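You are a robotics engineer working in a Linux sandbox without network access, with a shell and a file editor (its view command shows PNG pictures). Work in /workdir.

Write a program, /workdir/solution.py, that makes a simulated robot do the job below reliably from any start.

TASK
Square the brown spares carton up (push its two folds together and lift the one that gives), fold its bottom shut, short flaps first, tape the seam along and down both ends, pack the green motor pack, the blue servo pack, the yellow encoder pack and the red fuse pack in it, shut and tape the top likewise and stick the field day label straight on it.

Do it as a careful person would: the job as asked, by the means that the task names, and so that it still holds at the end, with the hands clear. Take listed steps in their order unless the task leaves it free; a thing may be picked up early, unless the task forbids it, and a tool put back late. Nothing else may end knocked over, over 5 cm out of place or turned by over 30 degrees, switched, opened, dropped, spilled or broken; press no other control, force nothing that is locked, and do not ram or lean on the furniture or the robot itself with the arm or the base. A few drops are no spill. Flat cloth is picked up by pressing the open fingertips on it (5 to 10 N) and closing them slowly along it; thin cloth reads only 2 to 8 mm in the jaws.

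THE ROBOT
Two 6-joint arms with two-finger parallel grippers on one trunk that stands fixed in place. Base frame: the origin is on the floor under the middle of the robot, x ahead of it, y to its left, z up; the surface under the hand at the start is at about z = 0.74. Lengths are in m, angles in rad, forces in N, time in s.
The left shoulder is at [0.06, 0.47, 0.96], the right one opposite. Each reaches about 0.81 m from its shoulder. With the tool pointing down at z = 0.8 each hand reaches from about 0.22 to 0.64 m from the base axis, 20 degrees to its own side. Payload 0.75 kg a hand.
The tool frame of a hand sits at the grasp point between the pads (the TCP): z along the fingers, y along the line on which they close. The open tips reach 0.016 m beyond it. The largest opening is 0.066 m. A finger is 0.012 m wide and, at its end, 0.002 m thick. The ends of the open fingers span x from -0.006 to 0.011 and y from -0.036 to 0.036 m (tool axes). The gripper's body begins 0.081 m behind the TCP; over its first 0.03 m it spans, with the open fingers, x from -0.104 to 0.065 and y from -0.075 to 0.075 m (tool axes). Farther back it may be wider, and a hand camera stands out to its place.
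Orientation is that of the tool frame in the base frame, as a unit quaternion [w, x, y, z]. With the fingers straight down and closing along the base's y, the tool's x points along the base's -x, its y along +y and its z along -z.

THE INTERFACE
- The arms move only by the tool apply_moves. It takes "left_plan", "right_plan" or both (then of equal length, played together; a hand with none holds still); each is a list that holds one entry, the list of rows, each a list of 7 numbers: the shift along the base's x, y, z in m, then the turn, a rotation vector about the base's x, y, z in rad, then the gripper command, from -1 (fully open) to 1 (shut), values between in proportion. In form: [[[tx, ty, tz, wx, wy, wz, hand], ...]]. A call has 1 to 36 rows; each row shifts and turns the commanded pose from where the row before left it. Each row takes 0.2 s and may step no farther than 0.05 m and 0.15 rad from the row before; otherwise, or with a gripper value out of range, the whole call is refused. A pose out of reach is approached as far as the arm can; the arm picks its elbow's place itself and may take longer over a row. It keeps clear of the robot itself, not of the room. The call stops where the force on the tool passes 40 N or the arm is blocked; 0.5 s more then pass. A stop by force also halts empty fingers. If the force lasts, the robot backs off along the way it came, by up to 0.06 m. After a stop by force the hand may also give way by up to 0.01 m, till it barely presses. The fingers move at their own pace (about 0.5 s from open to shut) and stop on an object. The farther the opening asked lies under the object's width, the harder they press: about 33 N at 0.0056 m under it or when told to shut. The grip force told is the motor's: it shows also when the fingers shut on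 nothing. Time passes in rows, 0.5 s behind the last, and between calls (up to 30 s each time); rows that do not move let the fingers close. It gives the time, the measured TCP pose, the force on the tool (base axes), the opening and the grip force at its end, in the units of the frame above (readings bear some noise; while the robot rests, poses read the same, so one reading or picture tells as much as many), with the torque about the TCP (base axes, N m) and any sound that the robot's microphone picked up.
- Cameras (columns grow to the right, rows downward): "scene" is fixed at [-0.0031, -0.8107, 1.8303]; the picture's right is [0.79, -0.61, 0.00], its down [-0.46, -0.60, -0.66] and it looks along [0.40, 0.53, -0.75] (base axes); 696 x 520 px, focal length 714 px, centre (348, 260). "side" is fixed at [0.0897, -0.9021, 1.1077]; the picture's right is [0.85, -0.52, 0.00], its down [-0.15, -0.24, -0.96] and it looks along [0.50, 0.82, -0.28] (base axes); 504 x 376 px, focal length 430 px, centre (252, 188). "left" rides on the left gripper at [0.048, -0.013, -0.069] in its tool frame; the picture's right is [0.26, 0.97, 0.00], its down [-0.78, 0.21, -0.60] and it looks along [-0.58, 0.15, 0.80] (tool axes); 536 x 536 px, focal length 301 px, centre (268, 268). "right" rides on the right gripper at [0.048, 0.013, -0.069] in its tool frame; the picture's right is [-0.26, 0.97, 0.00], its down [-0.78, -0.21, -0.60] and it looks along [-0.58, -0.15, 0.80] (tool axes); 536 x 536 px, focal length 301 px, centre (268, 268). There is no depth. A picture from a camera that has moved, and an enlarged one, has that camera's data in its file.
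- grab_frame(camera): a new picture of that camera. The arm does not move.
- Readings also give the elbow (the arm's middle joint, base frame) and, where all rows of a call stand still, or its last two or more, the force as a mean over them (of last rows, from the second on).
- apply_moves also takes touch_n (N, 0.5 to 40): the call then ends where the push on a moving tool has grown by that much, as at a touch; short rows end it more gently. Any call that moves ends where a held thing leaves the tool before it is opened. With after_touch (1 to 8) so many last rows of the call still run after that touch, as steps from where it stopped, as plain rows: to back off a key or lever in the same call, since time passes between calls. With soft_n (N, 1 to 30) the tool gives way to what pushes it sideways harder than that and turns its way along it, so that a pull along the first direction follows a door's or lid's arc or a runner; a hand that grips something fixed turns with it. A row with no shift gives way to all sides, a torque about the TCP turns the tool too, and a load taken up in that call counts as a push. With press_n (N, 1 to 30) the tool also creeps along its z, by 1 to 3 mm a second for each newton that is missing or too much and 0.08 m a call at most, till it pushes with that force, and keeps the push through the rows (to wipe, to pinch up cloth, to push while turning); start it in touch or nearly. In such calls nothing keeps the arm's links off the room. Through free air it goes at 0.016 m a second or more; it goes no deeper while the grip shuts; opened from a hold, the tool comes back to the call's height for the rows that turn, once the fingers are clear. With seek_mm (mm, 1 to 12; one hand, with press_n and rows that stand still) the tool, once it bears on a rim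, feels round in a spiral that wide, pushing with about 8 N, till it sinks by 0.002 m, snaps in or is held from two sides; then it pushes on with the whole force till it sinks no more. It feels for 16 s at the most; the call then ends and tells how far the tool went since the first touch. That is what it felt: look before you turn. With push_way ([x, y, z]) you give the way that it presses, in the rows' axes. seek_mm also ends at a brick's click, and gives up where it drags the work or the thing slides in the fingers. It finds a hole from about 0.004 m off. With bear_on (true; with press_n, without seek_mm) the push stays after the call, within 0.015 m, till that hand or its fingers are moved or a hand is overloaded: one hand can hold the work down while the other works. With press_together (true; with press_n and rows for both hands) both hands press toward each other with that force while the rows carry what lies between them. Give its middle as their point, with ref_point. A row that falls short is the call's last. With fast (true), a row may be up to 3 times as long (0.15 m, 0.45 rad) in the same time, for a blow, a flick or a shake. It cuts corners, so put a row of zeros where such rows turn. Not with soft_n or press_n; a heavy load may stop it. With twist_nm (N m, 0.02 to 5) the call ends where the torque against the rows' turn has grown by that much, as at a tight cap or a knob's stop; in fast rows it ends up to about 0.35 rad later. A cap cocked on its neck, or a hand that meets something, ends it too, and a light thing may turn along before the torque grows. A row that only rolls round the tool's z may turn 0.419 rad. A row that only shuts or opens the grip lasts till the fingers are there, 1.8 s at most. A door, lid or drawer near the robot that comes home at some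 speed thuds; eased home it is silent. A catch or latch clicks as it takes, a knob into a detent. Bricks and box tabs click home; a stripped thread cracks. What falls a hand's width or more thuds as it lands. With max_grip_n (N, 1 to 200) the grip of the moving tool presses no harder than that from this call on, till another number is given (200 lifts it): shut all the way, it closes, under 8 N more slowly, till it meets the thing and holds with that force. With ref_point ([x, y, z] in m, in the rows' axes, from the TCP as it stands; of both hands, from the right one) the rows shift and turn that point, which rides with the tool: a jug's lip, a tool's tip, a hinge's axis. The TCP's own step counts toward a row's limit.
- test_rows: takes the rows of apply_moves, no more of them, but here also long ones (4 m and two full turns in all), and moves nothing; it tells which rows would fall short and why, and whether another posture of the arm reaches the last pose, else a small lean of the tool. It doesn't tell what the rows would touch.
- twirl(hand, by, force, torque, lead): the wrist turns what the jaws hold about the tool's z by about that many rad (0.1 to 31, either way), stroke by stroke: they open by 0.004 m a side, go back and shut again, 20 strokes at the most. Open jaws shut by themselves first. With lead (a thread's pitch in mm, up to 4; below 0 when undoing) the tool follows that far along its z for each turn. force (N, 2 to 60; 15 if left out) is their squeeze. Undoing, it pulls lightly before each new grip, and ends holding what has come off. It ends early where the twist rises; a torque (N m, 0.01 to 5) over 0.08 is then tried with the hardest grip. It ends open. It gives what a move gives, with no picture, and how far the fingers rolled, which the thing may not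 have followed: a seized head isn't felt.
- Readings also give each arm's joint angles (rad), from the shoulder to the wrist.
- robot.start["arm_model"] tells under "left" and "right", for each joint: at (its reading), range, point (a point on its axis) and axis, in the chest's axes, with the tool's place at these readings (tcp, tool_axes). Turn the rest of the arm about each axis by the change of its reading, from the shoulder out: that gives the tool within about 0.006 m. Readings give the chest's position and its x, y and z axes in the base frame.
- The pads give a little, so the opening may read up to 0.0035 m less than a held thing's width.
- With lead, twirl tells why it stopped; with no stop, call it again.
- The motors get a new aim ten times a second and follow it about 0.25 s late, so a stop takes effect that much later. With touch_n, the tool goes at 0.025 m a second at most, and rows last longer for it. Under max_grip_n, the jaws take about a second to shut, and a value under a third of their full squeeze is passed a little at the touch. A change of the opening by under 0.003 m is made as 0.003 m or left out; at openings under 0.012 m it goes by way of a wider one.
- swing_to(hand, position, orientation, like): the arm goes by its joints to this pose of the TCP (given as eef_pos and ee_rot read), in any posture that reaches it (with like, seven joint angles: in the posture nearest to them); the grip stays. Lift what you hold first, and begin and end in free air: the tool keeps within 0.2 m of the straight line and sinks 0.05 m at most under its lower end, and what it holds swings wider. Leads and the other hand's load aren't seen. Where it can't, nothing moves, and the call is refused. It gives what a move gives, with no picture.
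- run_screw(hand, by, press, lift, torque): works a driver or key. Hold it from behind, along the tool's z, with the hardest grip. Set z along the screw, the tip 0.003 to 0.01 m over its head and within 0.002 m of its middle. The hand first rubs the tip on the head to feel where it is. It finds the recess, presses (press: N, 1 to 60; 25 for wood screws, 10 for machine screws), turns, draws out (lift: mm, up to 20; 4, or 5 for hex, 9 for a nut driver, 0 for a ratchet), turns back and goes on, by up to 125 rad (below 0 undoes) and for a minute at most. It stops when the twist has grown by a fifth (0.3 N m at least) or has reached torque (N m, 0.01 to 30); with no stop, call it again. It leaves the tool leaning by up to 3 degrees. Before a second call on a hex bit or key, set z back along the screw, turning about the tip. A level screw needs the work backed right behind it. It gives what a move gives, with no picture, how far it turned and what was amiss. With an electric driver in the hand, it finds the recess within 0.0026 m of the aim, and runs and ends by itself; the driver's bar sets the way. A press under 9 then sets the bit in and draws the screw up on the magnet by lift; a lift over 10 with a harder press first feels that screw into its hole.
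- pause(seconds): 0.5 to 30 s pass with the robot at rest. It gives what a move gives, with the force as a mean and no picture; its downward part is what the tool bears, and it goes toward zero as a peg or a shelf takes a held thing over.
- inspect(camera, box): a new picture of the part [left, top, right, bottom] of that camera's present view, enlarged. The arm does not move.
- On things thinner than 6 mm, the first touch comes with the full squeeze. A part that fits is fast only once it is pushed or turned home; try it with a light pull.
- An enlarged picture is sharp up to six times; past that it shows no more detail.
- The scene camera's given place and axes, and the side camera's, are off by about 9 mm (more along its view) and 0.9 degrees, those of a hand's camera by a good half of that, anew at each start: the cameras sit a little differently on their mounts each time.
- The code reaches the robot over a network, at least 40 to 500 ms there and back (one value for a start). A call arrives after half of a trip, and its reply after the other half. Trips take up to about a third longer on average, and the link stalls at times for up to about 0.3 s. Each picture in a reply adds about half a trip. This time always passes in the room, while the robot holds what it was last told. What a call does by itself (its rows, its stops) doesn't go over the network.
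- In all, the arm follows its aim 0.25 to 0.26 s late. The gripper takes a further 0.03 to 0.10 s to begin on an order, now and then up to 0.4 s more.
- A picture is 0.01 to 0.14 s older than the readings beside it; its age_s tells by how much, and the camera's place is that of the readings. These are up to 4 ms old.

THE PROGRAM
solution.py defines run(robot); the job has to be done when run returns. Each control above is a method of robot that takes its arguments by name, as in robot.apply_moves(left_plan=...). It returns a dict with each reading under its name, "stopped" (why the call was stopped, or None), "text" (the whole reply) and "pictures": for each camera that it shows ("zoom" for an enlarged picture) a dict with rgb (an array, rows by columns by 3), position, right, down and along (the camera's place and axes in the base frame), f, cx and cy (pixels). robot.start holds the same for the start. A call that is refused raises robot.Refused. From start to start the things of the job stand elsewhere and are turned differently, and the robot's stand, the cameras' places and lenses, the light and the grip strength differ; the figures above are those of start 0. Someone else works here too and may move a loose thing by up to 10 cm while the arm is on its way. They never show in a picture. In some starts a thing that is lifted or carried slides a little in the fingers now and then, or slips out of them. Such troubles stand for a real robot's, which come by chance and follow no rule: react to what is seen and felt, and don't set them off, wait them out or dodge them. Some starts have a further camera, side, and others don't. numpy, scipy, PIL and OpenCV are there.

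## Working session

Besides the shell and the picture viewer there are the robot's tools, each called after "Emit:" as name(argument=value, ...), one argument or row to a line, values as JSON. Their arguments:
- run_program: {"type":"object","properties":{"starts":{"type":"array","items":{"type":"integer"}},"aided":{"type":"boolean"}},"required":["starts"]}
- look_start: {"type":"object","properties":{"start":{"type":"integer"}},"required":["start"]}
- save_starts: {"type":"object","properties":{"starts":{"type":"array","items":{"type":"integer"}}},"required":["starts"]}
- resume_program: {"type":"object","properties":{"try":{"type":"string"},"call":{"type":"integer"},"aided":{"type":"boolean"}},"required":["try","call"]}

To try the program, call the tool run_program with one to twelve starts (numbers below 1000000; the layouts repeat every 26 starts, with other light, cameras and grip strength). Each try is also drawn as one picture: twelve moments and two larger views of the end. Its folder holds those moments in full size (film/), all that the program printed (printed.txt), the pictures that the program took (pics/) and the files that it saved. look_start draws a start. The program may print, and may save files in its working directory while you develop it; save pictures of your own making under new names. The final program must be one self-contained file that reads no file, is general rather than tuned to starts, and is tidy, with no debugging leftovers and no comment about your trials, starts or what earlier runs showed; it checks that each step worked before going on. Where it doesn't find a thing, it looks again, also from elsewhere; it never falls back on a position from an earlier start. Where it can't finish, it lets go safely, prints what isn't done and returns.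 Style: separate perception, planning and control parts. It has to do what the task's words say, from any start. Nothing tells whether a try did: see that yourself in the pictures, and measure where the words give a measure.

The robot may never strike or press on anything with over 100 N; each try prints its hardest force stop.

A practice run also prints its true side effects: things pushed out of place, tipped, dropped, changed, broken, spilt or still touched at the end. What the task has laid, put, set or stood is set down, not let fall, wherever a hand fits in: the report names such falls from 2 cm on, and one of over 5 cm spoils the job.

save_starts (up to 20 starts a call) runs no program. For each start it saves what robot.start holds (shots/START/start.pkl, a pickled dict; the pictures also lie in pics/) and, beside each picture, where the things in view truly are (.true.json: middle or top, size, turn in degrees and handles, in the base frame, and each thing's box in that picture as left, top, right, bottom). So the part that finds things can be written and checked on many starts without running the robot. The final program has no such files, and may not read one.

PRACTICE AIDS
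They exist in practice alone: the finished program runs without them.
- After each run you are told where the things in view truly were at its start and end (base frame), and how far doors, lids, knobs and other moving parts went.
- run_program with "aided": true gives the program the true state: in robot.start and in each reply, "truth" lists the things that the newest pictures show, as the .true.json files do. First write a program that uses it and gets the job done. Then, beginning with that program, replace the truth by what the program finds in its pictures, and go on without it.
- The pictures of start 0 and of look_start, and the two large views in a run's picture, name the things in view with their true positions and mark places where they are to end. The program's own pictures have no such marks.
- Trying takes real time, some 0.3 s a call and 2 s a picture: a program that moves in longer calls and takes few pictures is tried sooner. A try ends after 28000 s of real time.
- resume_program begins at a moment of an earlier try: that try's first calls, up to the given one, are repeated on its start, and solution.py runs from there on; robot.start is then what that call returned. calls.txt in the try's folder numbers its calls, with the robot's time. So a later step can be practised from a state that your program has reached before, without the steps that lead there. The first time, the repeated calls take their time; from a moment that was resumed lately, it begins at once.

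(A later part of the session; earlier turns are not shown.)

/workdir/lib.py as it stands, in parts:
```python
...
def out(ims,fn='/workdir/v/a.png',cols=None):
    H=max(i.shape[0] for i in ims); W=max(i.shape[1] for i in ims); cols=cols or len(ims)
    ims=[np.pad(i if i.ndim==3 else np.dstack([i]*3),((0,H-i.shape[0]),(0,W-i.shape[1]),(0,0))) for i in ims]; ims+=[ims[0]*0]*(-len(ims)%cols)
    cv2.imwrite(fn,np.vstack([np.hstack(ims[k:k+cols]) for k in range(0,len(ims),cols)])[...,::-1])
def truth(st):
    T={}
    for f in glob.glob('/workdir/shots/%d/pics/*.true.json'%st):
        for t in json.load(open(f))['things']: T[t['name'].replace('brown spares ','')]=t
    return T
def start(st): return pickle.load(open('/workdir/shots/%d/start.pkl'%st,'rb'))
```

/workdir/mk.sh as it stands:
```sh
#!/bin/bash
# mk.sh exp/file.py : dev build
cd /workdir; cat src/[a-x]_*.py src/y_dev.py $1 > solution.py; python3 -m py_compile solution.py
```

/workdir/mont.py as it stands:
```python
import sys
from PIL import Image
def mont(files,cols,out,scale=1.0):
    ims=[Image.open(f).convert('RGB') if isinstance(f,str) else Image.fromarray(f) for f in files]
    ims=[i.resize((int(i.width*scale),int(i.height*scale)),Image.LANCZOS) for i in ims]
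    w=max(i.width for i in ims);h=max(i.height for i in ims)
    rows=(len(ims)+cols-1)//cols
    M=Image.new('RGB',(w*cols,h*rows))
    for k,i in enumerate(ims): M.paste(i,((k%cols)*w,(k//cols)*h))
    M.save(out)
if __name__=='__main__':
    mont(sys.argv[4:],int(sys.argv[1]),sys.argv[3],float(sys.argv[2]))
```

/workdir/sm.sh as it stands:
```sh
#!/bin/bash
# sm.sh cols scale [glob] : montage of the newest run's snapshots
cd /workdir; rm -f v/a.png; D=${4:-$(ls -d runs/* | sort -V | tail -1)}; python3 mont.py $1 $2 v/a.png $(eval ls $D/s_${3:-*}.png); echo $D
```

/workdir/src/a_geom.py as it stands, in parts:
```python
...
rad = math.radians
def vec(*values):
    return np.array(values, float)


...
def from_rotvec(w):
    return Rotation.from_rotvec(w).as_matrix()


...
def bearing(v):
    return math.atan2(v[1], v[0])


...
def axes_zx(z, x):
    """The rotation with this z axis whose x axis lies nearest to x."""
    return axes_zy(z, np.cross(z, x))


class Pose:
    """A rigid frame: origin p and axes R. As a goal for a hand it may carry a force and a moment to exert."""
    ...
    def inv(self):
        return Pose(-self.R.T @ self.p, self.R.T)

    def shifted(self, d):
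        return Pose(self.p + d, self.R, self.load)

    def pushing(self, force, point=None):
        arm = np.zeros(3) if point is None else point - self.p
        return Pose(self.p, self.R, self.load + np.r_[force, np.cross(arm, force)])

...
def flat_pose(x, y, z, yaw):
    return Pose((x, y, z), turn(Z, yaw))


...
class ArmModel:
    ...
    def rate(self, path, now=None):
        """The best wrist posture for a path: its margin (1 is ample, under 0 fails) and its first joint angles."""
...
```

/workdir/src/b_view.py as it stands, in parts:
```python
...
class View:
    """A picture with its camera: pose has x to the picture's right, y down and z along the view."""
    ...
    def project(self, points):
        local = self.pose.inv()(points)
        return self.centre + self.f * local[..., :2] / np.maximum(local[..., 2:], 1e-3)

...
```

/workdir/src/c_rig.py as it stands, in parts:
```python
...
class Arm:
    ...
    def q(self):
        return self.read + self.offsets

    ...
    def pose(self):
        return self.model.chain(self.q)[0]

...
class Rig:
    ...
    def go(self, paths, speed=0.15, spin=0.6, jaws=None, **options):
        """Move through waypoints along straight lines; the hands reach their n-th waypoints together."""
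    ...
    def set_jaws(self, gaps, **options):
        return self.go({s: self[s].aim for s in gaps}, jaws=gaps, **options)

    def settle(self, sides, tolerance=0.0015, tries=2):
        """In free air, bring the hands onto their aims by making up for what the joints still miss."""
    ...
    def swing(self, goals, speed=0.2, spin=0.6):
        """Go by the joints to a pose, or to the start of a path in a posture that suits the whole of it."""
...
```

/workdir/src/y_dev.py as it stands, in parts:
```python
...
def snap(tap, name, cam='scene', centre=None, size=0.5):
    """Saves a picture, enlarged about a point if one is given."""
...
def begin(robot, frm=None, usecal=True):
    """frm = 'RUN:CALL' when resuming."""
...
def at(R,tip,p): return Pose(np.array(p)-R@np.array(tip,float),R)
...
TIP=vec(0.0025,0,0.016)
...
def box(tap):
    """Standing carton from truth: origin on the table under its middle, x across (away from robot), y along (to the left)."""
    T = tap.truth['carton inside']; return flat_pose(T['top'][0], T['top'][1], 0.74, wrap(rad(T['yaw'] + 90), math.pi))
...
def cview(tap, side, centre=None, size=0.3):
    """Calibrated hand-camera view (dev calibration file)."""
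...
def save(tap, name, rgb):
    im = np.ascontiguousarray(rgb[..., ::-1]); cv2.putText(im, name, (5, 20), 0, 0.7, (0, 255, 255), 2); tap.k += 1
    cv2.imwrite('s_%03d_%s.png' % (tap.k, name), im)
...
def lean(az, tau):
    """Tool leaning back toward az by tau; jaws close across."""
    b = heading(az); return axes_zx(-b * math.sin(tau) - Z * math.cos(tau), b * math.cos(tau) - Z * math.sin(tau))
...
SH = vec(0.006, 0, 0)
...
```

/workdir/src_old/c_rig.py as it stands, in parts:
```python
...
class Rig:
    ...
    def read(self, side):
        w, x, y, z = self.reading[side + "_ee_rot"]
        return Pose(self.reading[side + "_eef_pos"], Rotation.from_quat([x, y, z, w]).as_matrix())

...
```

Emit:
resume_program(
  try="051_start25",
  call=385,
  aided=true,
)

```text
start 25: the program ran to its end; ended at 697 s after 81 calls; force stops 1, the hardest at 40 N; side effects: sp carton back top is still touched; sp carton front top is still touched; picture: runs/053_start25/film.png
truly, at the start (base frame, m): green motor pack middle [0.439, 0.077, 0.76], turned -136.0 degrees; brown spares carton inside top [0.475, -0.175, 0.818], turned -90.0 degrees; blue servo pack middle [0.533, 0.196, 0.757], turned -100.0 degrees; yellow encoder pack middle [0.448, 0.231, 0.759], turned -25.0 degrees; red fuse pack middle [0.541, 0.092, 0.752], turned -51.0 degrees; field day label middle [0.625, 0.07, 0.815], turned -90.0 degrees; brown spares carton left bottom flap middle [0.435, -0.14, 0.748], turned to 0.0 degrees (shut 90.0, open 0.0); brown spares carton front bottom flap middle [0.431, -0.175, 0.742], turned to 0.0 degrees (shut 90.0, open 0.0); brown spares carton left wall middle [0.52, -0.14, 0.748], turned to 2.0 degrees (shut 90.0, open 0.0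); brown spares carton back bottom flap middle [0.431, -0.325, 0.751], turned to 0.0 degrees (shut 90.0, open 0.0); brown spares carton right bottom flap middle [0.435, -0.36, 0.744], turned to -0.0 degrees (shut 90.0, open 0.0); brown spares carton back wall middle [0.52, -0.325, 0.751], turned to 178.0 degrees (shut 90.0, open 0.0); brown spares carton left top flap middle [0.605, -0.14, 0.748], turned to 0.0 degrees (shut 90.0, open 0.0); brown spares carton front top flap middle [0.609, -0.175, 0.742], turned to 0.0 degrees (shut 90.0, open 0.0); brown spares carton right wall middle [0.52, -0.36, 0.744], turned to 2.0 degrees (shut 90.0, open 0.0)
truly, at the end (base frame, m): brown spares carton middle [0.488, -0.135, 0.792], turned -55.0 degrees; green motor pack middle [0.449, -0.152, 0.767], turned -53.0 degrees; brown spares carton inside top [0.425, -0.179, 0.748], turned -55.0 degrees; blue servo pack middle [0.422, -0.23, 0.764], turned -55.0 degrees; yellow encoder pack middle [0.381, -0.175, 0.765], turned 127.0 degrees; red fuse pack middle [0.452, -0.161, 0.799], turned 35.0 degrees; field day label middle [0.625, 0.07, 0.815], turned -90.0 degrees; brown spares carton front top flap middle [0.481, -0.14, 0.88], turned to 13.0 degrees (shut 90.0, open 0.0); brown spares carton back top flap middle [0.376, -0.216, 0.878], turned to 23.5 degrees (shut 90.0, open 0.0); brown spares carton left top flap middle [0.383, -0.119, 0.845], turned to 81.2 degrees (shut 90.0, open 0.0); brown spares carton back wall middle [0.363, -0.225, 0.792], turned to 90.7 degrees (shut 90.0, open 0.0); brown spares carton left wall middle [0.361, -0.089, 0.792], turned to 89.2 degrees (shut 90.0, open 0.0); brown spares carton right top flap middle [0.468, -0.241, 0.843],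 turned to 84.3 degrees (shut 90.0, open 0.0); brown spares carton front bottom flap middle [0.457, -0.157, 0.742], turned to 90.0 degrees (shut 90.0, open 0.0); brown spares carton left bottom flap middle [0.383, -0.12, 0.745], turned to 89.7 degrees (shut 90.0, open 0.0); brown spares carton right wall middle [0.49, -0.271, 0.792], turned to 89.3 degrees (shut 90.0, open 0.0)
truly, parts that move: brown spares carton left bottom flap turns from 90 (shut) to 0 (open) degrees: 0 at the start, 0 to 89.9 on the way, 89.7 at the end; brown spares carton front bottom flap turns from 90 (shut) to 0 (open) degrees: 0 at the start, 0 to 90.3 on the way, 90 at the end; brown spares carton left wall turns from 90 (shut) to 0 (open) degrees: 2 at the start, 2 to 89.9 on the way, 89.2 at the end; brown spares carton back bottom flap turns from 90 (shut) to 0 (open) degrees: 0 at the start, 0 to 90.2 on the way, 90 at the end; brown spares carton right bottom flap turns from 90 (shut) to 0 (open) degrees: -0 at the start, -0 to 89.9 on the way, 89.9 at the end; brown spares carton back wall turns from 90 (shut) to 0 (open) degrees: 178 at the start, 90.1 to 178 on the way, 90.7 at the end; brown spares carton left top flap turns from 90 (shut) to 0 (open) degrees: 0 at the start, -1.3 to 132.1 on the way, 81.2 at the end; brown spares carton front top flap turns from 90 (shut) to 0 (open) degrees: 0 at the start, -123.7 to 16.1 on the way, 13 at the end
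blue servo pack gap 0.0454
blue servo pack |l p[0.372 0.036 0.776] e[ 0. -0.  2.] r[-0. -0. -0.] f[ 0. -1.  0.] g45.4
blue servo pack gap 0.0454
blue servo pack |r p[ 0.403 -0.222  0.787] e[ 0. -1.  2.] r[-0. -0. -0.] f[-1.  0.  5.] g45.4
put l=-1.3 r=-0.0 f=-63.5 b=-58.9 [ 0.411 -0.188] 27.3 415
[-0.0318 -0.0379  0.024 ] -65.0 True
red fuse pack gap 0.0374
red fuse pack |l p[0.372 0.037 0.766] e[0. 1. 2.] r[ 0. -0. -0.] f[ 0. -0.  1.] g37.4
red fuse pack gap 0.0374
red fuse pack |r p[ 0.442 -0.177  0.811] e[-1. -1. -0.] r[ 0.  0. -0.] f[ 1. -0.  1.] g37.4
put l=-1.3 r=-0.0 f=-63.5 b=-58.9 [ 0.411 -0.188] 27.3 447
[ 0.0309 -0.0006  0.059 ] 26.0 True
150 l=132.1 r=138.8 f=-63.5 b=-58.9? [ 0.411 -0.188] 27.3 455
 |l p[ 0.375 -0.105  0.843] e[ 1. -1. 19.] r[-1. -0. -0.] f[  6. -12.  12.] g20.4 |r p[ 0.457 -0.262  0.829] e[-0. 11.  3.] r[ 0. -1.  0.] f[-5. 11. 11.] g20.4
free l=79.6 r=83.8 f=-63.5 b=-58.8 [ 0.411 -0.188] 27.3 457
-10 l=79.6 r=83.7 f=11.6 b=-9.1 [ 0.415 -0.185] 26.9 462
 |l p[ 0.477 -0.103  0.906] e[-7. -3. -5.] r[ 1.  0. -1.] f[ 8. -5. -2.] g0.0 |r p[ 0.304 -0.18   0.918] e[2. 3. 4.] r[ 1. -1. -1.] f[-5. -2.  4.] g0.0
20 l=79.9 r=83.7 f=16.0 b=18.1 [ 0.417 -0.185] 33.5 464
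 |l p[ 0.461 -0.106  0.906] e[ 7.  9. -5.] r[ 1. -0. -0.] f[10.  0.  0.] g0.0 |r p[ 0.338 -0.173  0.915] e[ 6. -4.  1.] r[-0. -0. -1.] f[-12. -11.   9.] g0.0
45 l=81.2 r=84.3 f=13.1 b=23.5 [ 0.428 -0.178] 36.9 466
 |l p[ 0.472 -0.097  0.903] e[0. 0. 0.] r[0. 0. 0.] f[1. 0. 0.] g0.0 |r p[ 0.354 -0.167  0.913] e[0. 0. 0.] r[0. 0. 0.] f[-0. -1.  2.] g0.0
```

```bash
cd /workdir; ./sm.sh 3 0.6
```

```text
runs/053_start25
```

View /workdir/v/a.png

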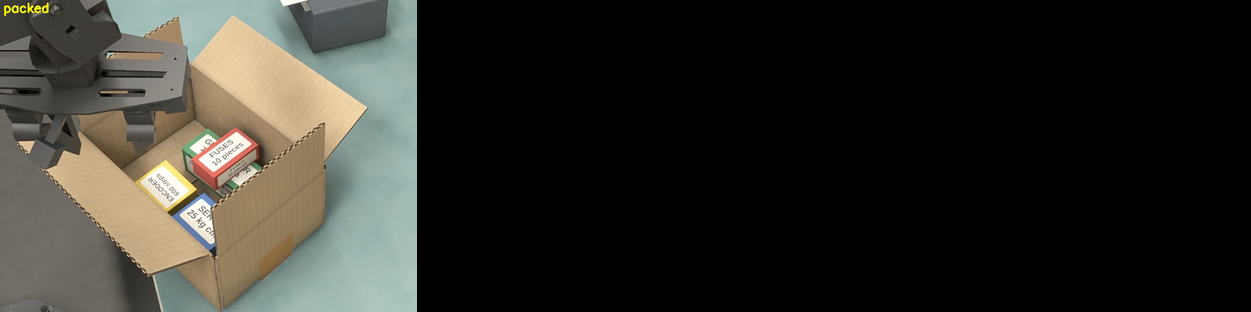

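```bash
cd /workdir; cat >> src/y_dev.py <<'E'
def lgrip(pitch, k, depth=0.018):
    """Tool in the label's frame (x along it, away from the free end)."""
    p = rad(pitch); return at(axes_zx(vec(math.cos(p), 0, -math.sin(p)), k * Y), TIP, vec(-0.0465 + depth, 0, -depth * math.tan(p) * 0.5))
E
cat > exp/e37.py <<'E'
def run(robot):
    tap,rig=begin(robot,'049:268'); dry=robot.start.get('dry'); a=rig['left']; t=tap.truth['field day label']; print(t,tap.truth.get('label feeder'))
    L=flat_pose(*t['centre'],rad(t['yaw']+90)).shifted(SH); u=L.R[:,0]
    for k in (1,-1): print(k,a.model.rate([(L*lgrip(20,k)).shifted(-u*0.05+Z*0.1),L*lgrip(20,k)]))
    G=L*lgrip(20,-1); z=G.R[:,2]
    def st(tag,c=None):
        snap(tap,tag,'side',a.pose(vec(0,0,0.04)),0.22); save(tap,tag,cview(tap,'left').rgb); t=tap.truth['field day label']; print(tag,t['centre'],t['yaw'],t.get('tilt'),t['size'],a.gap,tap.last['left_finger_force'],tap.n)
    rig.go({'left':a.aim.shifted(Z*0.05+Y*0.05)},jaws={'left':0.03}); rig.swing({'left':[G.shifted(-u*0.05+Z*0.1),G]}); rig.go({'left':G.shifted(-u*0.04)}); rig.settle(['left']); st('near')
    rig.go({'left':G},speed=0.04); rig.settle(['left']); st('at'); rig.set_jaws({'left':0}); st('shut')
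    rig.go({'left':G.shifted(-u*0.03+Z*0.015)},speed=0.02); st('pull')
    rig.go({'left':G.shifted(-u*0.08+Z*0.06)},speed=0.03); st('off')
E
./mk.sh exp/e37.py; python3 dry.py 049:268 v | cut -c1-250 | head -5
```

```text
{'name': 'field day label', 'centre': [0.625, 0.07, 0.815], 'size': [0.062, 0.093, 0.0], 'yaw': -90.0, 'tilt': 0, 'foot_top_z': [0.814, 0.816]} {'name': 'label feeder', 'centre': [0.661, 0.07, 0.777], 'size': [0.12, 0.118, 0.075], 'yaw': -90.0, 'tilt
1 (0.6010189273503922, array([ 0.947 ,  0.7201,  1.4169, -1.578 ,  0.8682,  0.4543]))
-1 (0.6594077420664004, array([ 0.9411,  0.7083,  1.44  , -1.5917,  0.8621, -2.6717]))

Traceback (most recent call last):
```

```bash
cd /workdir; python3 dry.py 049:268 | tail -8 | cut -c1-250
```

```text
  File "/workdir/solution.py", line 378, in go
    return self.play(steps, **options)
  File "/workdir/solution.py", line 350, in play
    tracks = {s: list(zip(poses, self[s].track(poses))) for s, poses in paths.items()}
  File "/workdir/solution.py", line 296, in track
    raise Trouble("a move of the %s arm is out of reach" % self.side)
<run_path>.Trouble: a move of the left arm is out of reach
```

```bash
cd /workdir; sed -i "s/rig.go({'left':a.aim.shifted(Z\*0.05+Y\*0.05)},jaws={'left':0.03}); rig.swing({'left':\[G.shifted(-u\*0.05+Z\*0.1),G\]})/rig.set_jaws({'left':0.03}); rig.swing({'left':at(lean(rad(150),rad(30)),TIP,(0.42,0.15,1.0))}); rig.swing({'left':[G.shifted(-u*0.05+Z*0.15),G]})/" exp/e37.py; ./mk.sh exp/e37.py; python3 dry.py 049:268 | tail -12 | cut -c1-250
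```

```text
dry ok, t=430
```

Emit:
resume_program(
  try="049_start25",
  call=268,
  aided=true,
)

```text
start 25: the program ran to its end; ended at 436 s after 24 calls; force stops 0; side effects: sp label is still touched; picture: runs/054_start25/film.png
truly, at the start (base frame, m): green motor pack middle [0.439, 0.077, 0.76], turned -136.0 degrees; brown spares carton inside top [0.475, -0.175, 0.818], turned -90.0 degrees; blue servo pack middle [0.533, 0.196, 0.757], turned -100.0 degrees; yellow encoder pack middle [0.448, 0.231, 0.759], turned -25.0 degrees; red fuse pack middle [0.541, 0.092, 0.752], turned -51.0 degrees; field day label middle [0.625, 0.07, 0.815], turned -90.0 degrees; brown spares carton left bottom flap middle [0.435, -0.14, 0.748], turned to 0.0 degrees (shut 90.0, open 0.0); brown spares carton front bottom flap middle [0.431, -0.175, 0.742], turned to 0.0 degrees (shut 90.0, open 0.0); brown spares carton left wall middle [0.52, -0.14, 0.748], turned to 2.0 degrees (shut 90.0, open 0.0); brown spares carton back bottom flap middle [0.431, -0.325, 0.751], turned to 0.0 degrees (shut 90.0, open 0.0); brown spares carton right bottom flap middle [0.435, -0.36, 0.744], turned to -0.0 degrees (shut 90.0, open 0.0); brown spares carton back wall middle [0.52, -0.325, 0.751], turned to 178.0 degrees (shut 90.0, open 0.0); brown spares carton left top flap middle [0.605, -0.14, 0.748], turned to 0.0 degrees (shut 90.0, open 0.0); brown spares carton front top flap middle [0.609, -0.175, 0.742], turned to 0.0 degrees (shut 90.0, open 0.0); brown spares carton right wall middle [0.52, -0.36, 0.744], turned to 2.0 degrees (shut 90.0, open 0.0)
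truly, at the end (base frame, m): brown spares carton middle [0.35, -0.197, 0.866], turned -59.0 degrees; green motor pack middle [0.42, 0.34, 0.76], turned -177.0 degrees; brown spares carton inside top [0.416, -0.158, 0.911], turned -59.0 degrees; blue servo pack middle [0.498, 0.378, 0.774], turned -173.0 degrees; yellow encoder pack middle [0.402, 0.409, 0.759], turned 1.0 degrees; red fuse pack middle [0.516, 0.284, 0.752], turned 6.0 degrees; field day label middle [0.54, 0.072, 0.855], turned -90.0 degrees; label feeder middle [0.661, 0.07, 0.777], turned -90.0 degrees; brown spares carton back wall middle [0.482, -0.118, 0.866], turned to 90.1 degrees (shut 90.0, open 0.0); brown spares carton left wall middle [0.359, -0.061, 0.866], turned to 89.9 degrees (shut 90.0, open 0.0); brown spares carton left top flap middle [0.359, -0.061, 0.782], turned to -0.0 degrees (shut 90.0, open 0.0); brown spares carton back bottom flap middle [0.449, -0.138, 0.917], turned to 90.3 degrees (shut 90.0, open 0.0); red tape gun middle [0.546, -0.562, 0.769], turned 14.0 degrees; parcel tape roll middle [0.63, 0.28, 0.764], turned 90.0 degrees; brown spares carton front bottom flap middle [0.382, -0.177, 0.917], turned to 90.3 degrees (shut 90.0, open 0.0); parcel tape roll middle [0.47, -0.77, 0.764], turned 90.0 degrees
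truly, parts that move: brown spares carton left bottom flap turns from 90 (shut) to 0 (open) degrees: 0 at the start, 0 to 90 on the way, 90 at the end; brown spares carton front bottom flap turns from 90 (shut) to 0 (open) degrees: 0 at the start, 0 to 90.3 on the way, 90.3 at the end; brown spares carton left wall turns from 90 (shut) to 0 (open) degrees: 2 at the start, 2 to 89.9 on the way, 89.9 at the end; brown spares carton back bottom flap turns from 90 (shut) to 0 (open) degrees: 0 at the start, 0 to 90.3 on the way, 90.3 at the end; brown spares carton right bottom flap turns from 90 (shut) to 0 (open) degrees: -0 at the start, -0 to 90 on the way, 90 at the end; brown spares carton back wall turns from 90 (shut) to 0 (open) degrees: 178 at the start, 90.1 to 178 on the way, 90.1 at the end; brown spares carton left top flap turns from 90 (shut) to 0 (open) degrees: 0 at the start, 0 to 0 on the way, -0 at the end; brown spares carton front top flap turns from 90 (shut) to 0 (open) degrees: 0 at the start, 0 to 0 on the way, 0 at the end
{'name': 'field day label', 'centre': [0.625, 0.07, 0.815], 'size': [0.062, 0.093, 0.0], 'yaw': -90.0, 'tilt': 0, 'foot_top_z': [0.814, 0.816]} {'name': 'label feeder', 'centre': [0.661, 0.07, 0.777], 'size': [0.12, 0.118, 0.075], 'yaw': -90.0, 'tilt': 0, 'foot_top_z': [0.74, 0.815]}
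1 (0.6010189273503922, array([ 0.947 ,  0.7201,  1.4169, -1.578 ,  0.8682,  0.4543]))
-1 (0.6594077420664004, array([ 0.9411,  0.7083,  1.44  , -1.5917,  0.8621, -2.6717]))
near [0.625, 0.07, 0.815] -90.0 0 [0.062, 0.093, 0.0] 0.0298 0.1 278
at [0.625, 0.07, 0.815] -90.0 0 [0.062, 0.093, 0.0] 0.0298 0.1 283
shut [0.626, 0.07, 0.82] -90.0 0 [0.062, 0.093, 0.0] 0.0 32.9 286
pull [0.593, 0.069, 0.822] -90.0 4 [0.062, 0.093, 0.0] 0.0 32.8 289
off [0.54, 0.072, 0.855] -90.0 28 [0.062, 0.093, 0.0] 0.0 33.2 292
```

```bash
cd /workdir; ./sm.sh 4 0.65
```

```text
runs/054_start25
```

View /workdir/v/a.png

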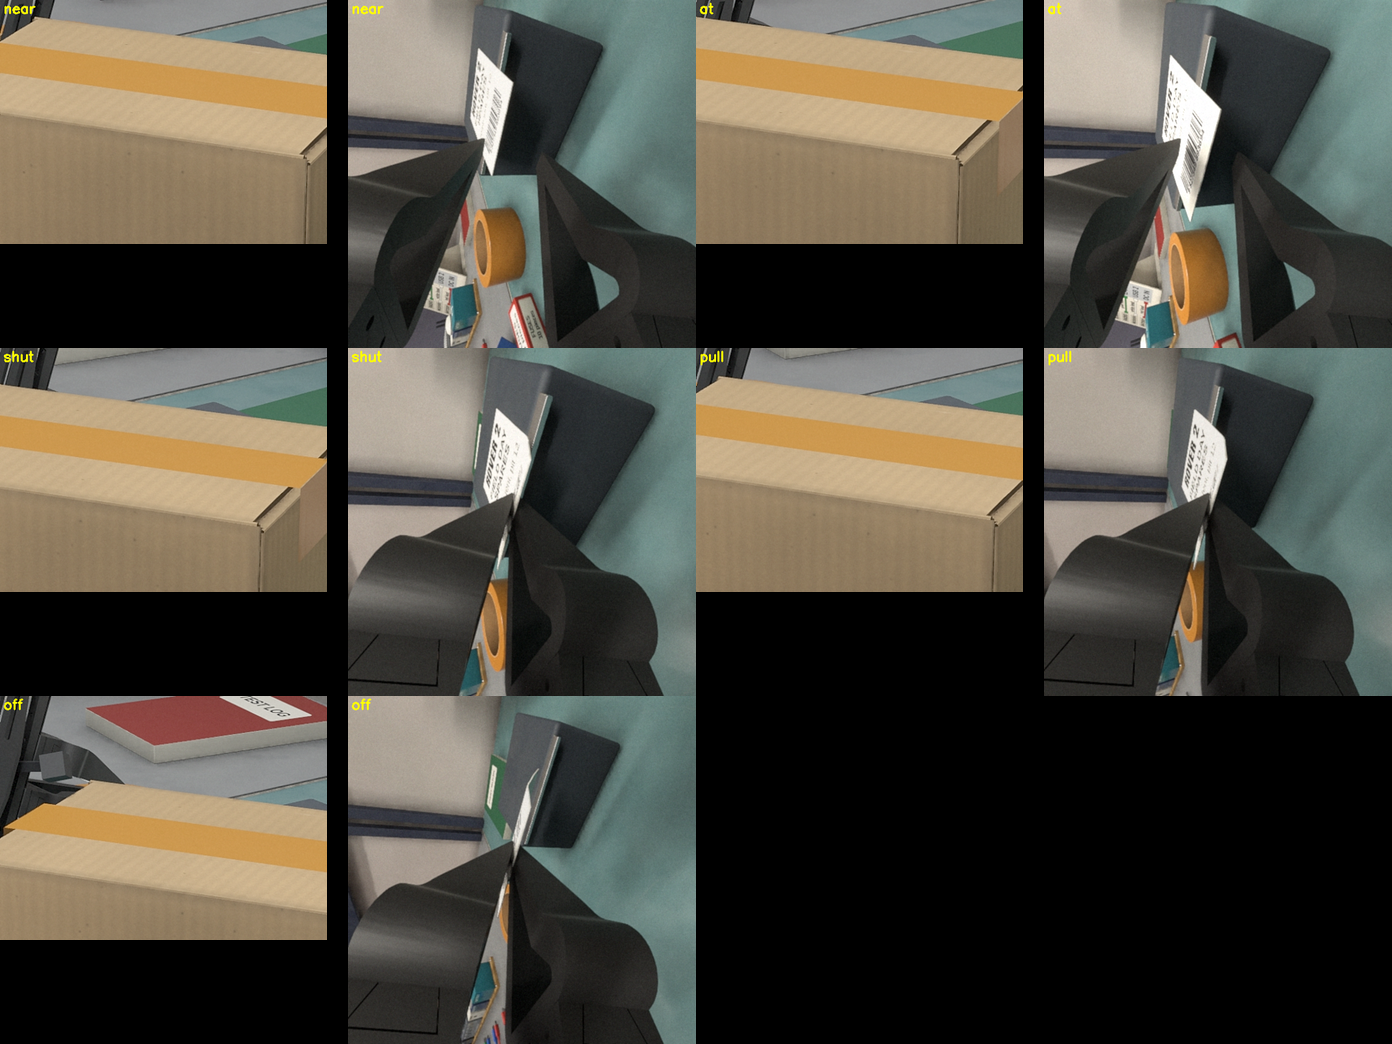

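```bash
cd /workdir; cat > exp/e38.py <<'E'
def run(robot):
    tap,rig=begin(robot,'054:292'); dry=robot.start.get('dry'); a=rig['left']; B=box(tap).shifted(SH); t=B.R[:,1]; TOP=0.179; A=-0.032
    L=B*flat_pose(A,0,TOP,rad(-90)); u=L.R[:,0]
    def H(pitch,h,back=0):
        p=rad(pitch); return at(L.R@axes_zx(vec(math.cos(p),0,-math.sin(p)),-Y),TIP,L((0.0465-math.sqrt(0.075**2-min(h,0.05)**2)-back,0,h)))
    def st(tag):
        snap(tap,tag,'side',L.p+Z*0.02,0.2); t=tap.truth['field day label']; print(tag,(L.inv()(np.array(t['centre'])+SH)*1000).round(),t['yaw'],t.get('tilt'),t['foot_top_z'],a.q.round(2),tap.n)
    for p in (25,35,45): print(p,a.model.rate([H(p,0.09),H(p,0.003)]))
    rig.go({'left':a.aim.shifted(Z*0.15-X*0.04)}); rig.swing({'left':[H(35,0.09),H(35,0.003)]},spin=0.4); rig.go({'left':H(35,0.055)},speed=0.05); rig.settle(['left']); st('over')
    rig.go({'left':H(35,0.03)},speed=0.03); st('30')
    rig.go({'left':H(35,0.004)},speed=0.03); st('4')
    Rr=lambda x,h,F=0: at(lean(bearing(-t),rad(25)),TIP,L((x,0,h))).pushing(-Z*F)
    rig.set_jaws({'right':0.03}); rig.swing({'right':[Rr(0.03,0.06),Rr(0,0)]}); rig.go({'right':[Rr(0.031,0.015),Rr(0.031,0,8)]},speed=0.04); st('press')
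    rig.go({'right':[Rr(0.031,0.012),Rr(0.005,0.012),Rr(0.005,0,8)]},speed=0.04)
    rig.set_jaws({'left':0.008}); st('open'); rig.go({'left':H(35,0.006,0.02)},speed=0.02); st('back'); rig.go({'left':[H(35,0.015,0.05),H(35,0.06,0.09)]},speed=0.04); st('away')
    rig.go({'right':[Rr(0.005,0.015),Rr(-0.033,0.02),Rr(-0.033,0,8),Rr(-0.033,0.02),Rr(0.03,0.1)]},speed=0.04); st('done'); save(tap,'top',cview(tap,'right').rgb)
E
./mk.sh exp/e38.py; python3 dry.py 054:292 v | cut -c1-250 | head -12
```

```text
25 (np.float64(-0.07793399915620253), array([ 1.1119,  0.6465,  1.138 ,  2.8208, -0.2356, -1.2243]))
35 (np.float64(0.8295775140254383), array([ 1.109 ,  0.7095,  0.9156, -0.1207,  0.5613,  1.7179]))
45 (0.06922851177770362, array([ 1.1056,  0.8843,  0.4944, -0.0637,  0.9798,  1.6592]))
over [-133.  257.  -64.] -90.0 28 [0.834, 0.875] [ 1.11  0.73  1.   -0.14  0.46  1.75] 300
30 [-133.  257.  -64.] -90.0 28 [0.834, 0.875] [ 1.12  0.68  1.15 -0.21  0.35  1.82] 302
4 [-133.  257.  -64.] -90.0 28 [0.834, 0.875] [ 1.12  0.72  1.21 -0.29  0.27  1.9 ] 304
press [-133.  257.  -64.] -90.0 28 [0.834, 0.875] [ 1.12  0.72  1.21 -0.29  0.27  1.9 ] 308
open [-133.  257.  -64.] -90.0 28 [0.834, 0.875] [ 1.12  0.72  1.21 -0.29  0.27  1.9 ] 311
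back [-133.  257.  -64.] -90.0 28 [0.834, 0.875] [ 1.12  0.63  1.34 -0.38  0.22  2.  ] 313
away [-133.  257.  -64.] -90.0 28 [0.834, 0.875] [ 1.13  0.39  1.59 -0.43  0.22  2.03] 315
done [-133.  257.  -64.] -90.0 28 [0.834, 0.875] [ 1.13  0.39  1.59 -0.43  0.22  2.03] 317
dry ok, t=479
```

Emit:
resume_program(
  try="054_start25",
  call=292,
  aided=true,
)

```text
start 25: the program ran to its end; ended at 481 s after 26 calls; force stops 0; side effects: none; picture: runs/055_start25/film.png
truly, at the start (base frame, m): green motor pack middle [0.439, 0.077, 0.76], turned -136.0 degrees; brown spares carton inside top [0.475, -0.175, 0.818], turned -90.0 degrees; blue servo pack middle [0.533, 0.196, 0.757], turned -100.0 degrees; yellow encoder pack middle [0.448, 0.231, 0.759], turned -25.0 degrees; red fuse pack middle [0.541, 0.092, 0.752], turned -51.0 degrees; field day label middle [0.625, 0.07, 0.815], turned -90.0 degrees; brown spares carton left bottom flap middle [0.435, -0.14, 0.748], turned to 0.0 degrees (shut 90.0, open 0.0); brown spares carton front bottom flap middle [0.431, -0.175, 0.742], turned to 0.0 degrees (shut 90.0, open 0.0); brown spares carton left wall middle [0.52, -0.14, 0.748], turned to 2.0 degrees (shut 90.0, open 0.0); brown spares carton back bottom flap middle [0.431, -0.325, 0.751], turned to 0.0 degrees (shut 90.0, open 0.0); brown spares carton right bottom flap middle [0.435, -0.36, 0.744], turned to -0.0 degrees (shut 90.0, open 0.0); brown spares carton back wall middle [0.52, -0.325, 0.751], turned to 178.0 degrees (shut 90.0, open 0.0); brown spares carton left top flap middle [0.605, -0.14, 0.748], turned to 0.0 degrees (shut 90.0, open 0.0); brown spares carton front top flap middle [0.609, -0.175, 0.742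], turned to 0.0 degrees (shut 90.0, open 0.0); brown spares carton right wall middle [0.52, -0.36, 0.744], turned to 2.0 degrees (shut 90.0, open 0.0)
truly, at the end (base frame, m): brown spares carton middle [0.35, -0.194, 0.866], turned -59.0 degrees; green motor pack middle [0.42, 0.34, 0.76], turned -177.0 degrees; brown spares carton inside top [0.416, -0.155, 0.911], turned -59.0 degrees; blue servo pack middle [0.498, 0.378, 0.774], turned -173.0 degrees; yellow encoder pack middle [0.402, 0.409, 0.759], turned 1.0 degrees; red fuse pack middle [0.516, 0.284, 0.752], turned 6.0 degrees; field day label middle [0.388, -0.171, 0.919], turned -149.0 degrees; brown spares carton front bottom flap middle [0.383, -0.175, 0.917], turned to 90.3 degrees (shut 90.0, open 0.0); brown spares carton right bottom flap middle [0.454, -0.218, 0.913], turned to 90.0 degrees (shut 90.0, open 0.0); brown spares carton back bottom flap middle [0.449, -0.135, 0.917], turned to 90.2 degrees (shut 90.0, open 0.0); brown spares carton right wall middle [0.474, -0.251, 0.866], turned to 89.9 degrees (shut 90.0, open 0.0); brown spares carton back wall middle [0.482, -0.116, 0.866], turned to 90.1 degrees (shut 90.0, open 0.0); brown spares carton left top flap middle [0.359, -0.059, 0.782], turned to -0.0 degrees (shut 90.0, open 0.0); brown spares carton front top flap middle [0.35, -0.195, 0.778], turned to -0.8 degrees (shut 90.0, open 0.0); brown spares carton right top flap middle [0.473, -0.251, 0.782], turned to -0.0 degrees (shut 90.0, open 0.0); label feeder middle [0.661, 0.07, 0.777], turned -90.0 degrees
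truly, parts that move: brown spares carton left bottom flap turns from 90 (shut) to 0 (open) degrees: 0 at the start, 0 to 90 on the way, 90 at the end; brown spares carton front bottom flap turns from 90 (shut) to 0 (open) degrees: 0 at the start, 0 to 90.3 on the way, 90.3 at the end; brown spares carton left wall turns from 90 (shut) to 0 (open) degrees: 2 at the start, 2 to 89.9 on the way, 89.9 at the end; brown spares carton back bottom flap turns from 90 (shut) to 0 (open) degrees: 0 at the start, 0 to 90.3 on the way, 90.2 at the end; brown spares carton right bottom flap turns from 90 (shut) to 0 (open) degrees: -0 at the start, -0 to 90 on the way, 90 at the end; brown spares carton back wall turns from 90 (shut) to 0 (open) degrees: 178 at the start, 90.1 to 178 on the way, 90.1 at the end; brown spares carton left top flap turns from 90 (shut) to 0 (open) degrees: 0 at the start, 0 to 0 on the way, -0 at the end; brown spares carton front top flap turns from 90 (shut) to 0 (open) degrees: 0 at the start, -1.9 to 0.4 on the way, -0.8 at the end
25 (np.float64(-0.07793399915620253), array([ 1.1119,  0.6465,  1.138 ,  2.8208, -0.2356, -1.2243]))
35 (np.float64(0.8295775140254383), array([ 1.109 ,  0.7095,  0.9156, -0.1207,  0.5613,  1.7179]))
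45 (0.06922851177770362, array([ 1.1056,  0.8843,  0.4944, -0.0637,  0.9798,  1.6592]))
over [10.  2. 34.] -149.0 43 [0.923, 0.983] [ 1.11  0.73  1.   -0.15  0.46  1.75] 300
30 [ 3. -0. 17.] -149.0 21 [0.919, 0.954] [ 1.11  0.71  1.15 -0.21  0.34  1.81] 302
4 [-1. -0.  9.] -149.0 2 [0.918, 0.937] [ 1.11  0.7   1.22 -0.28  0.25  1.9 ] 304
press [-1.  1.  8.] -149.0 0 [0.918, 0.936] [ 1.11  0.7   1.22 -0.28  0.25  1.9 ] 308
open [-2.  3.  5.] -149.0 0 [0.918, 0.931] [ 1.11  0.7   1.23 -0.29  0.25  1.9 ] 311
back [-3.  2.  0.] -149.0 0 [0.918, 0.92] [ 1.12  0.64  1.34 -0.35  0.21  1.97] 313
away [-3.  2.  0.] -149.0 0 [0.918, 0.92] [ 1.12  0.4   1.56 -0.32  0.24  1.93] 315
done [-3.  1.  0.] -149.0 0 [0.918, 0.919] [ 1.12  0.4   1.56 -0.32  0.24  1.93] 317
```

```bash
cd /workdir; ./sm.sh 3 0.8
```

```text
runs/055_start25
```

View /workdir/v/a.png

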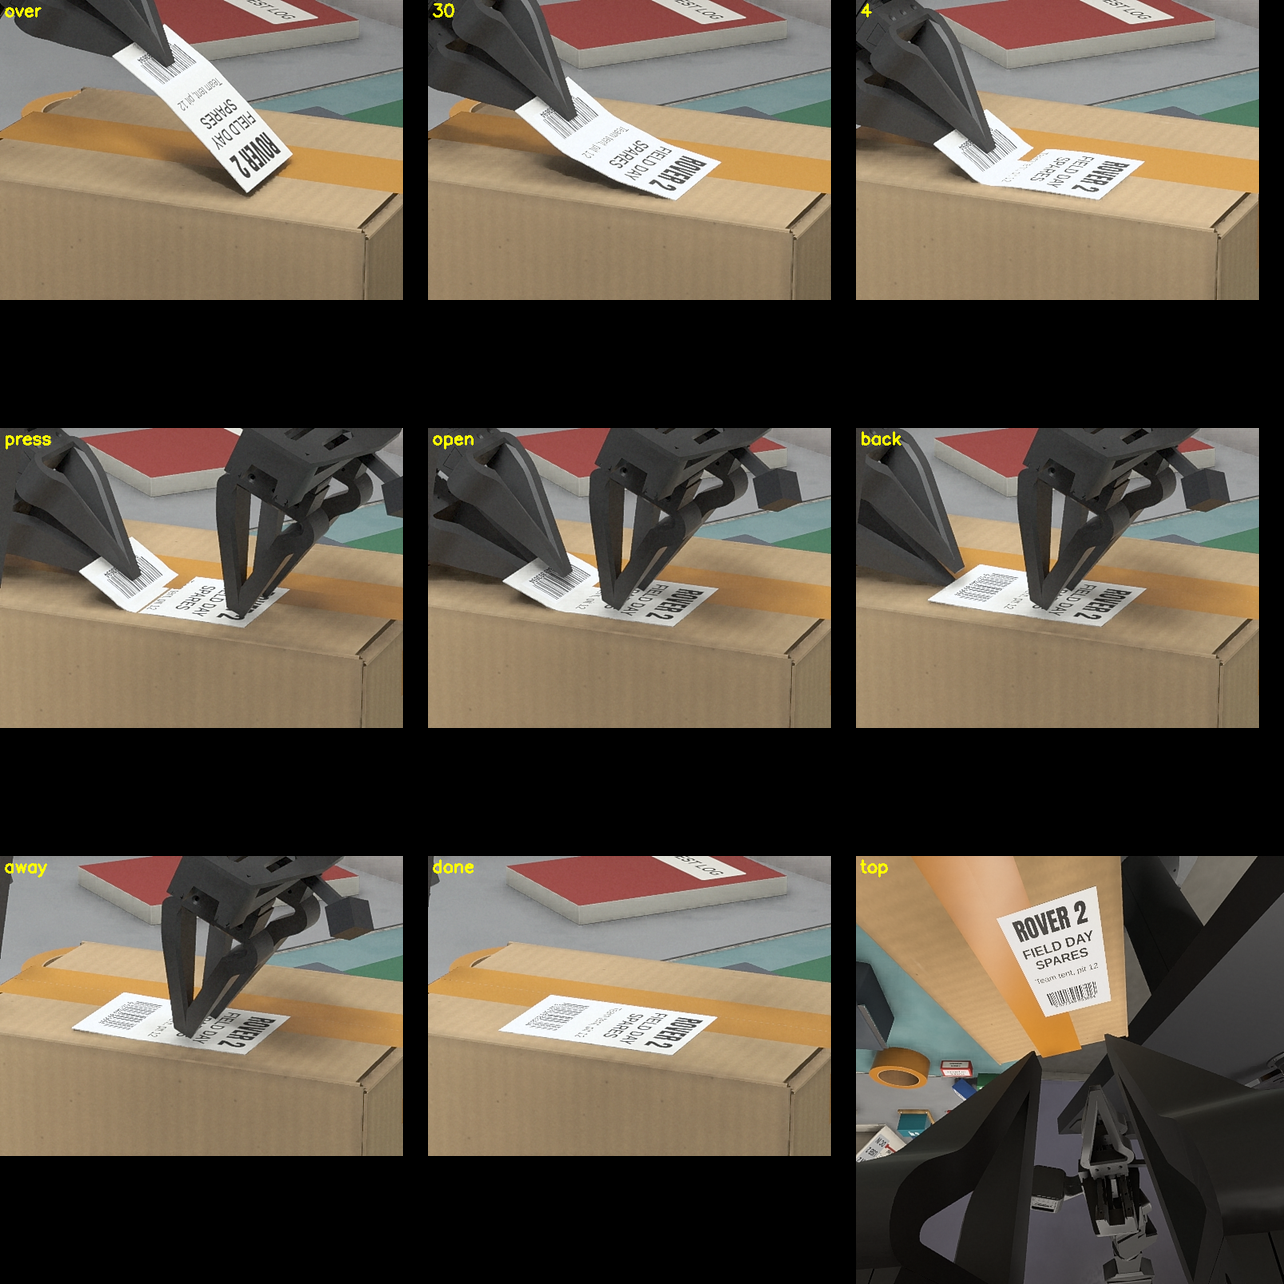

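```bash
cd /workdir; python3 -c "import cv2,scipy,numpy,sys; print(cv2.__version__,scipy.__version__,numpy.__version__,sys.version)"; for r in 020 021 022 023 024; do echo "## $r"; cut -c1-130 runs/${r}_start25/printed.txt | head -16; done; cat > ft4.py <<'E'
exec(open('lib.py').read())
ims=[]
FINGER=np.array([(x,y,z) for z,xs,ys in ((0.017,(-0.004,0.010),(0,0.003)),(-0.045,(-0.024,0.022),(0,0.028))) for x in xs for y in ys])
for st in (25,4):
    s=start(st); c=pickle.load(open('cal/%d.pkl'%st,'rb')); x=c['x']
    for k,side in ((0,'left'),(12,'right')):
        M=Pose(*c['mount'][side]); M2=M*Pose(x[k+6:k+9],from_rotvec(x[k+9:k+12]))
        v=View(s['pictures'][side],M2); im=(255*(v.rgb/255.)**0.6).astype(np.uint8)
        for sg in (1,-1):
            u=v.project((FINGER+vec(0,0.033,0))*vec(1,sg,1)); cv2.polylines(im,[cv2.convexHull(u.round().astype(np.int32))],True,(255,0,0),1)
        ims.append(cv2.resize(im,None,fx=0.75,fy=0.75,interpolation=cv2.INTER_AREA))
out(ims,cols=4)
E
python3 ft4.py
```

```text
4.12.0 1.16.1 2.3.5 3.13.15 (main, Aug  5 2026, 12:25:43) [GCC 15.3.0]
## 020
up [-127.   -5.   -4.] [276.  -1.   6.] [-7.  6. 10.] [ 1.  1. -2.] 2.0 [0.397, -0.036, 0.818] 71
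8 (0, 0, 0) [-113.    6.   -4.] [254.  -2.   7.] [-4.  8.  9.] [-2. -1. -0.] 2.0 [0.397, -0.035, 0.819] 72
12 (-0.004, 0, 0.004) [-109.   12.   -4.] [255.   4.   6.] [-4. 12. 11.] [ 3. -9. -0.] 2.0 [0.402, -0.037, 0.819] 74
12 (0, 0, 0.012) [-107.   15.   -4.] [256.   8.  17.] [-5. 16. 11.] [  3. -11.  -3.] 6.2 [0.405, -0.038, 0.819] 75
16 (-0.006, 0, 0.006) [-105.   17.   -4.] [256.   6.  22.] [-1. 16. 11.] [  4. -15.  -3.] 8.2 [0.406, -0.039, 0.819] 77
## 021
up [-127.   -5.   -4.] [276.  -1.   6.] [-7.  6. 10.] [-2.  1. -1.] 2.0 [0.397, -0.036, 0.818] 71
touch [-122.   -2.   -1.] [258.  -3.   5.] [ 2. -0.  0.] [-0. -0.  0.] 2.0 [0.397, -0.034, 0.818] 72
push [-113.   -5.   -3.] [251.  -6.   8.] [-13.  25.  27.] [  1. -12.  -0.] 2.6 [0.399, -0.031, 0.818] 73
8 [-112.   -5.   -4.] [250.  -2.  25.] [-11.  24.  25.] [  3. -12.  -2.] 9.3 [0.4, -0.032, 0.818] 74
15 [-112.   -5.   -4.] [249.  -2.  41.] [-9. 20. 25.] [ 4. -8. -3.] 10.7 [0.401, -0.03, 0.822] 75
30 [-112.   -5.   -4.] [246.   0.  71.] [-10.  14.  30.] [-0. -8. -2.] 10.7 [0.401, -0.023, 0.831] 76
50 [-111.   -0.   -4.] [206.   2. 112.] [-4.  8. 25.] [-0. -3. -1.] 48.9 [0.401, -0.033, 0.818] 78
70 [-111.   -0.   -4.] [158.   2. 143.] [-3.  7. 24.] [-3. -4. -1.] 71.3 [0.4, -0.034, 0.82] 79
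90 [-111.   -0.   -4.] [105.   1. 155.] [-4.  6. 25.] [-3. -4.  0.] 91.6 [0.399, -0.033, 0.822] 80
free [-111.   -0.   -4.] [179.  -0. 148.] [-4.  7. 26.] [ 4.  2. -1.] 32.8 [0.399, -0.034, 0.818] 82
3s [-111.   -0.   -4.] [179.  -0. 148.] [-4.  7. 26.] [ 4.  2. -1.] 32.7 [0.399, -0.034, 0.818] 83
## 022
press [119.   5. 151.] [0. 0. 2.] 88.4 [0.403, -0.035, 0.82] -89.0 81
left away [118.   4. 150.] [-0.  0.  2.] 34.1 [0.385, 0.026, 0.818] -88.0 82
115 [ 55.   2. 134.] [-4. -2.  1.] 34.1 [0.385, 0.026, 0.818] -88.0 83
back [112.   1. 139.] [ 5.  4. -1.] 34.1 [0.385, 0.026, 0.818] -88.0 85
free [112.   1. 172.] [ 0. -0. -2.] 34.1 [0.385, 0.026, 0.818] -88.0 86
2s [112.   1. 172.] [ 0. -0. -2.] 34.1 [0.385, 0.026, 0.818] -88.0 87
on [221.   0.  87.] [-3. -1.  1.] 33.7 [0.385, 0.026, 0.818] -88.0 88
130 [ 12.   1. 114.] [-4. -5. -0.] 33.6 [0.385, 0.026, 0.818] -88.0 89
back [101.   2. 137.] [5. 5. 0.] 33.6 [0.385, 0.026, 0.818] -88.0 91
free [102.   0. 171.] [ 1. -0. -2.] 33.6 [0.385, 0.026, 0.818] -88.0 92
2s [102.   0. 171.] [ 1. -0. -2.] 33.6 [0.385, 0.026, 0.818] -88.0 93
on [222.  -1.  86.] [-3. -2.  1.] 33.2 [0.385, 0.026, 0.818] -88.0 94
145 [-12.  -0.  84.] [-5. -5.  1.] 33.1 [0.385, 0.026, 0.818] -88.0 95
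back [102.   0. 136.] [ 5.  4. -1.] 33.1 [0.385, 0.026, 0.818] -88.0 97
free [103.  -2. 171.] [ 1.  0. -3.] 33.1 [0.385, 0.026, 0.818] -88.0 98
2s [103.  -2. 171.] [ 1.  0. -3.] 33.1 [0.385, 0.026, 0.818] -88.0 99
## 023
[ 0.4385 -0.1335  0.8958] [ 0.1005 -0.0055  0.1558]
press [106.   3. 148.] [-7. -8. 11.] 94.3 [0.401, -0.037, 0.82] -89.0 81
left away [101.   3. 148.] [-2. -3.  7.] 95.9 [0.401, -0.037, 0.818] -89.0 82
120 [ 38.   1. 128.] [-4. -2.  4.] 121.7 [0.401, -0.037, 0.818] -89.0 83
back [ 99.   2. 148.] [2. 3. 9.] 96.7 [0.401, -0.037, 0.818] -89.0 85
free [108.   2. 170.] [ 1. -0. -3.] 62.3 [0.4, -0.031, 0.818] -90.0 86
2s [108.   2. 170.] [ 1. -0. -3.] 61.1 [0.4, -0.031, 0.818] -90.0 87
## 024
[ 0.4385 -0.1335  0.8958] [ 0.1005 -0.0055  0.1558]
press [106.   3. 148.] [-7. -8. 11.] 94.3 [0.401, -0.037, 0.82] -89.0 81
left away [101.   3. 148.] [-2. -3.  7.] 95.9 [0.401, -0.037, 0.818] -89.0 82
148 [ -6.  16. 106.] [-6. -9. 22.] 135.0 [0.406, -0.02, 0.818] -91.0 83
back [ 97.   0. 145.] [3. 4. 7.] 103.9 [0.392, -0.052, 0.818] -92.0 85
free [107.   1. 170.] [-1.  0. -3.] 84.4 [0.392, -0.051, 0.818] -92.0 86
2s [107.   1. 170.] [-1.  0. -3.] 82.9 [0.392, -0.051, 0.818] -92.0 87
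on [113.   5. 152.] [-1. -1.  5.] 83.5 [0.392, -0.051, 0.818] -92.0 88
160 [-40.  23. 108.] [ 0. -0.  4.] 135.0 [0.412, -0.022, 0.818] -93.0 89
back [ 86.  -1. 150.] [2. 4. 7.] 100.5 [0.387, -0.068, 0.818] -92.0 91
free [ 95.  -2. 178.] [ 1. -0. -2.] 90.6 [0.387, -0.068, 0.818] -92.0 92
2s [ 95.  -2. 178.] [ 1. -0. -2.] 90.4 [0.387, -0.068, 0.818] -92.0 93
on [ 91.   1. 158.] [1. 0. 2.] 90.4 [0.387, -0.068, 0.818] -92.0 94
170 [-49.  21. 108.] [3. 3. 3.] 135.0 [0.409, -0.035, 0.818] -93.0 95
back [ 88.  -2. 150.] [0. 3. 4.] 100.6 [0.383, -0.094, 0.819] -92.0 97
free [ 98.  -3. 180.] [ 0.  0. -2.] 92.3 [0.383, -0.094, 0.818] -92.0 98
```

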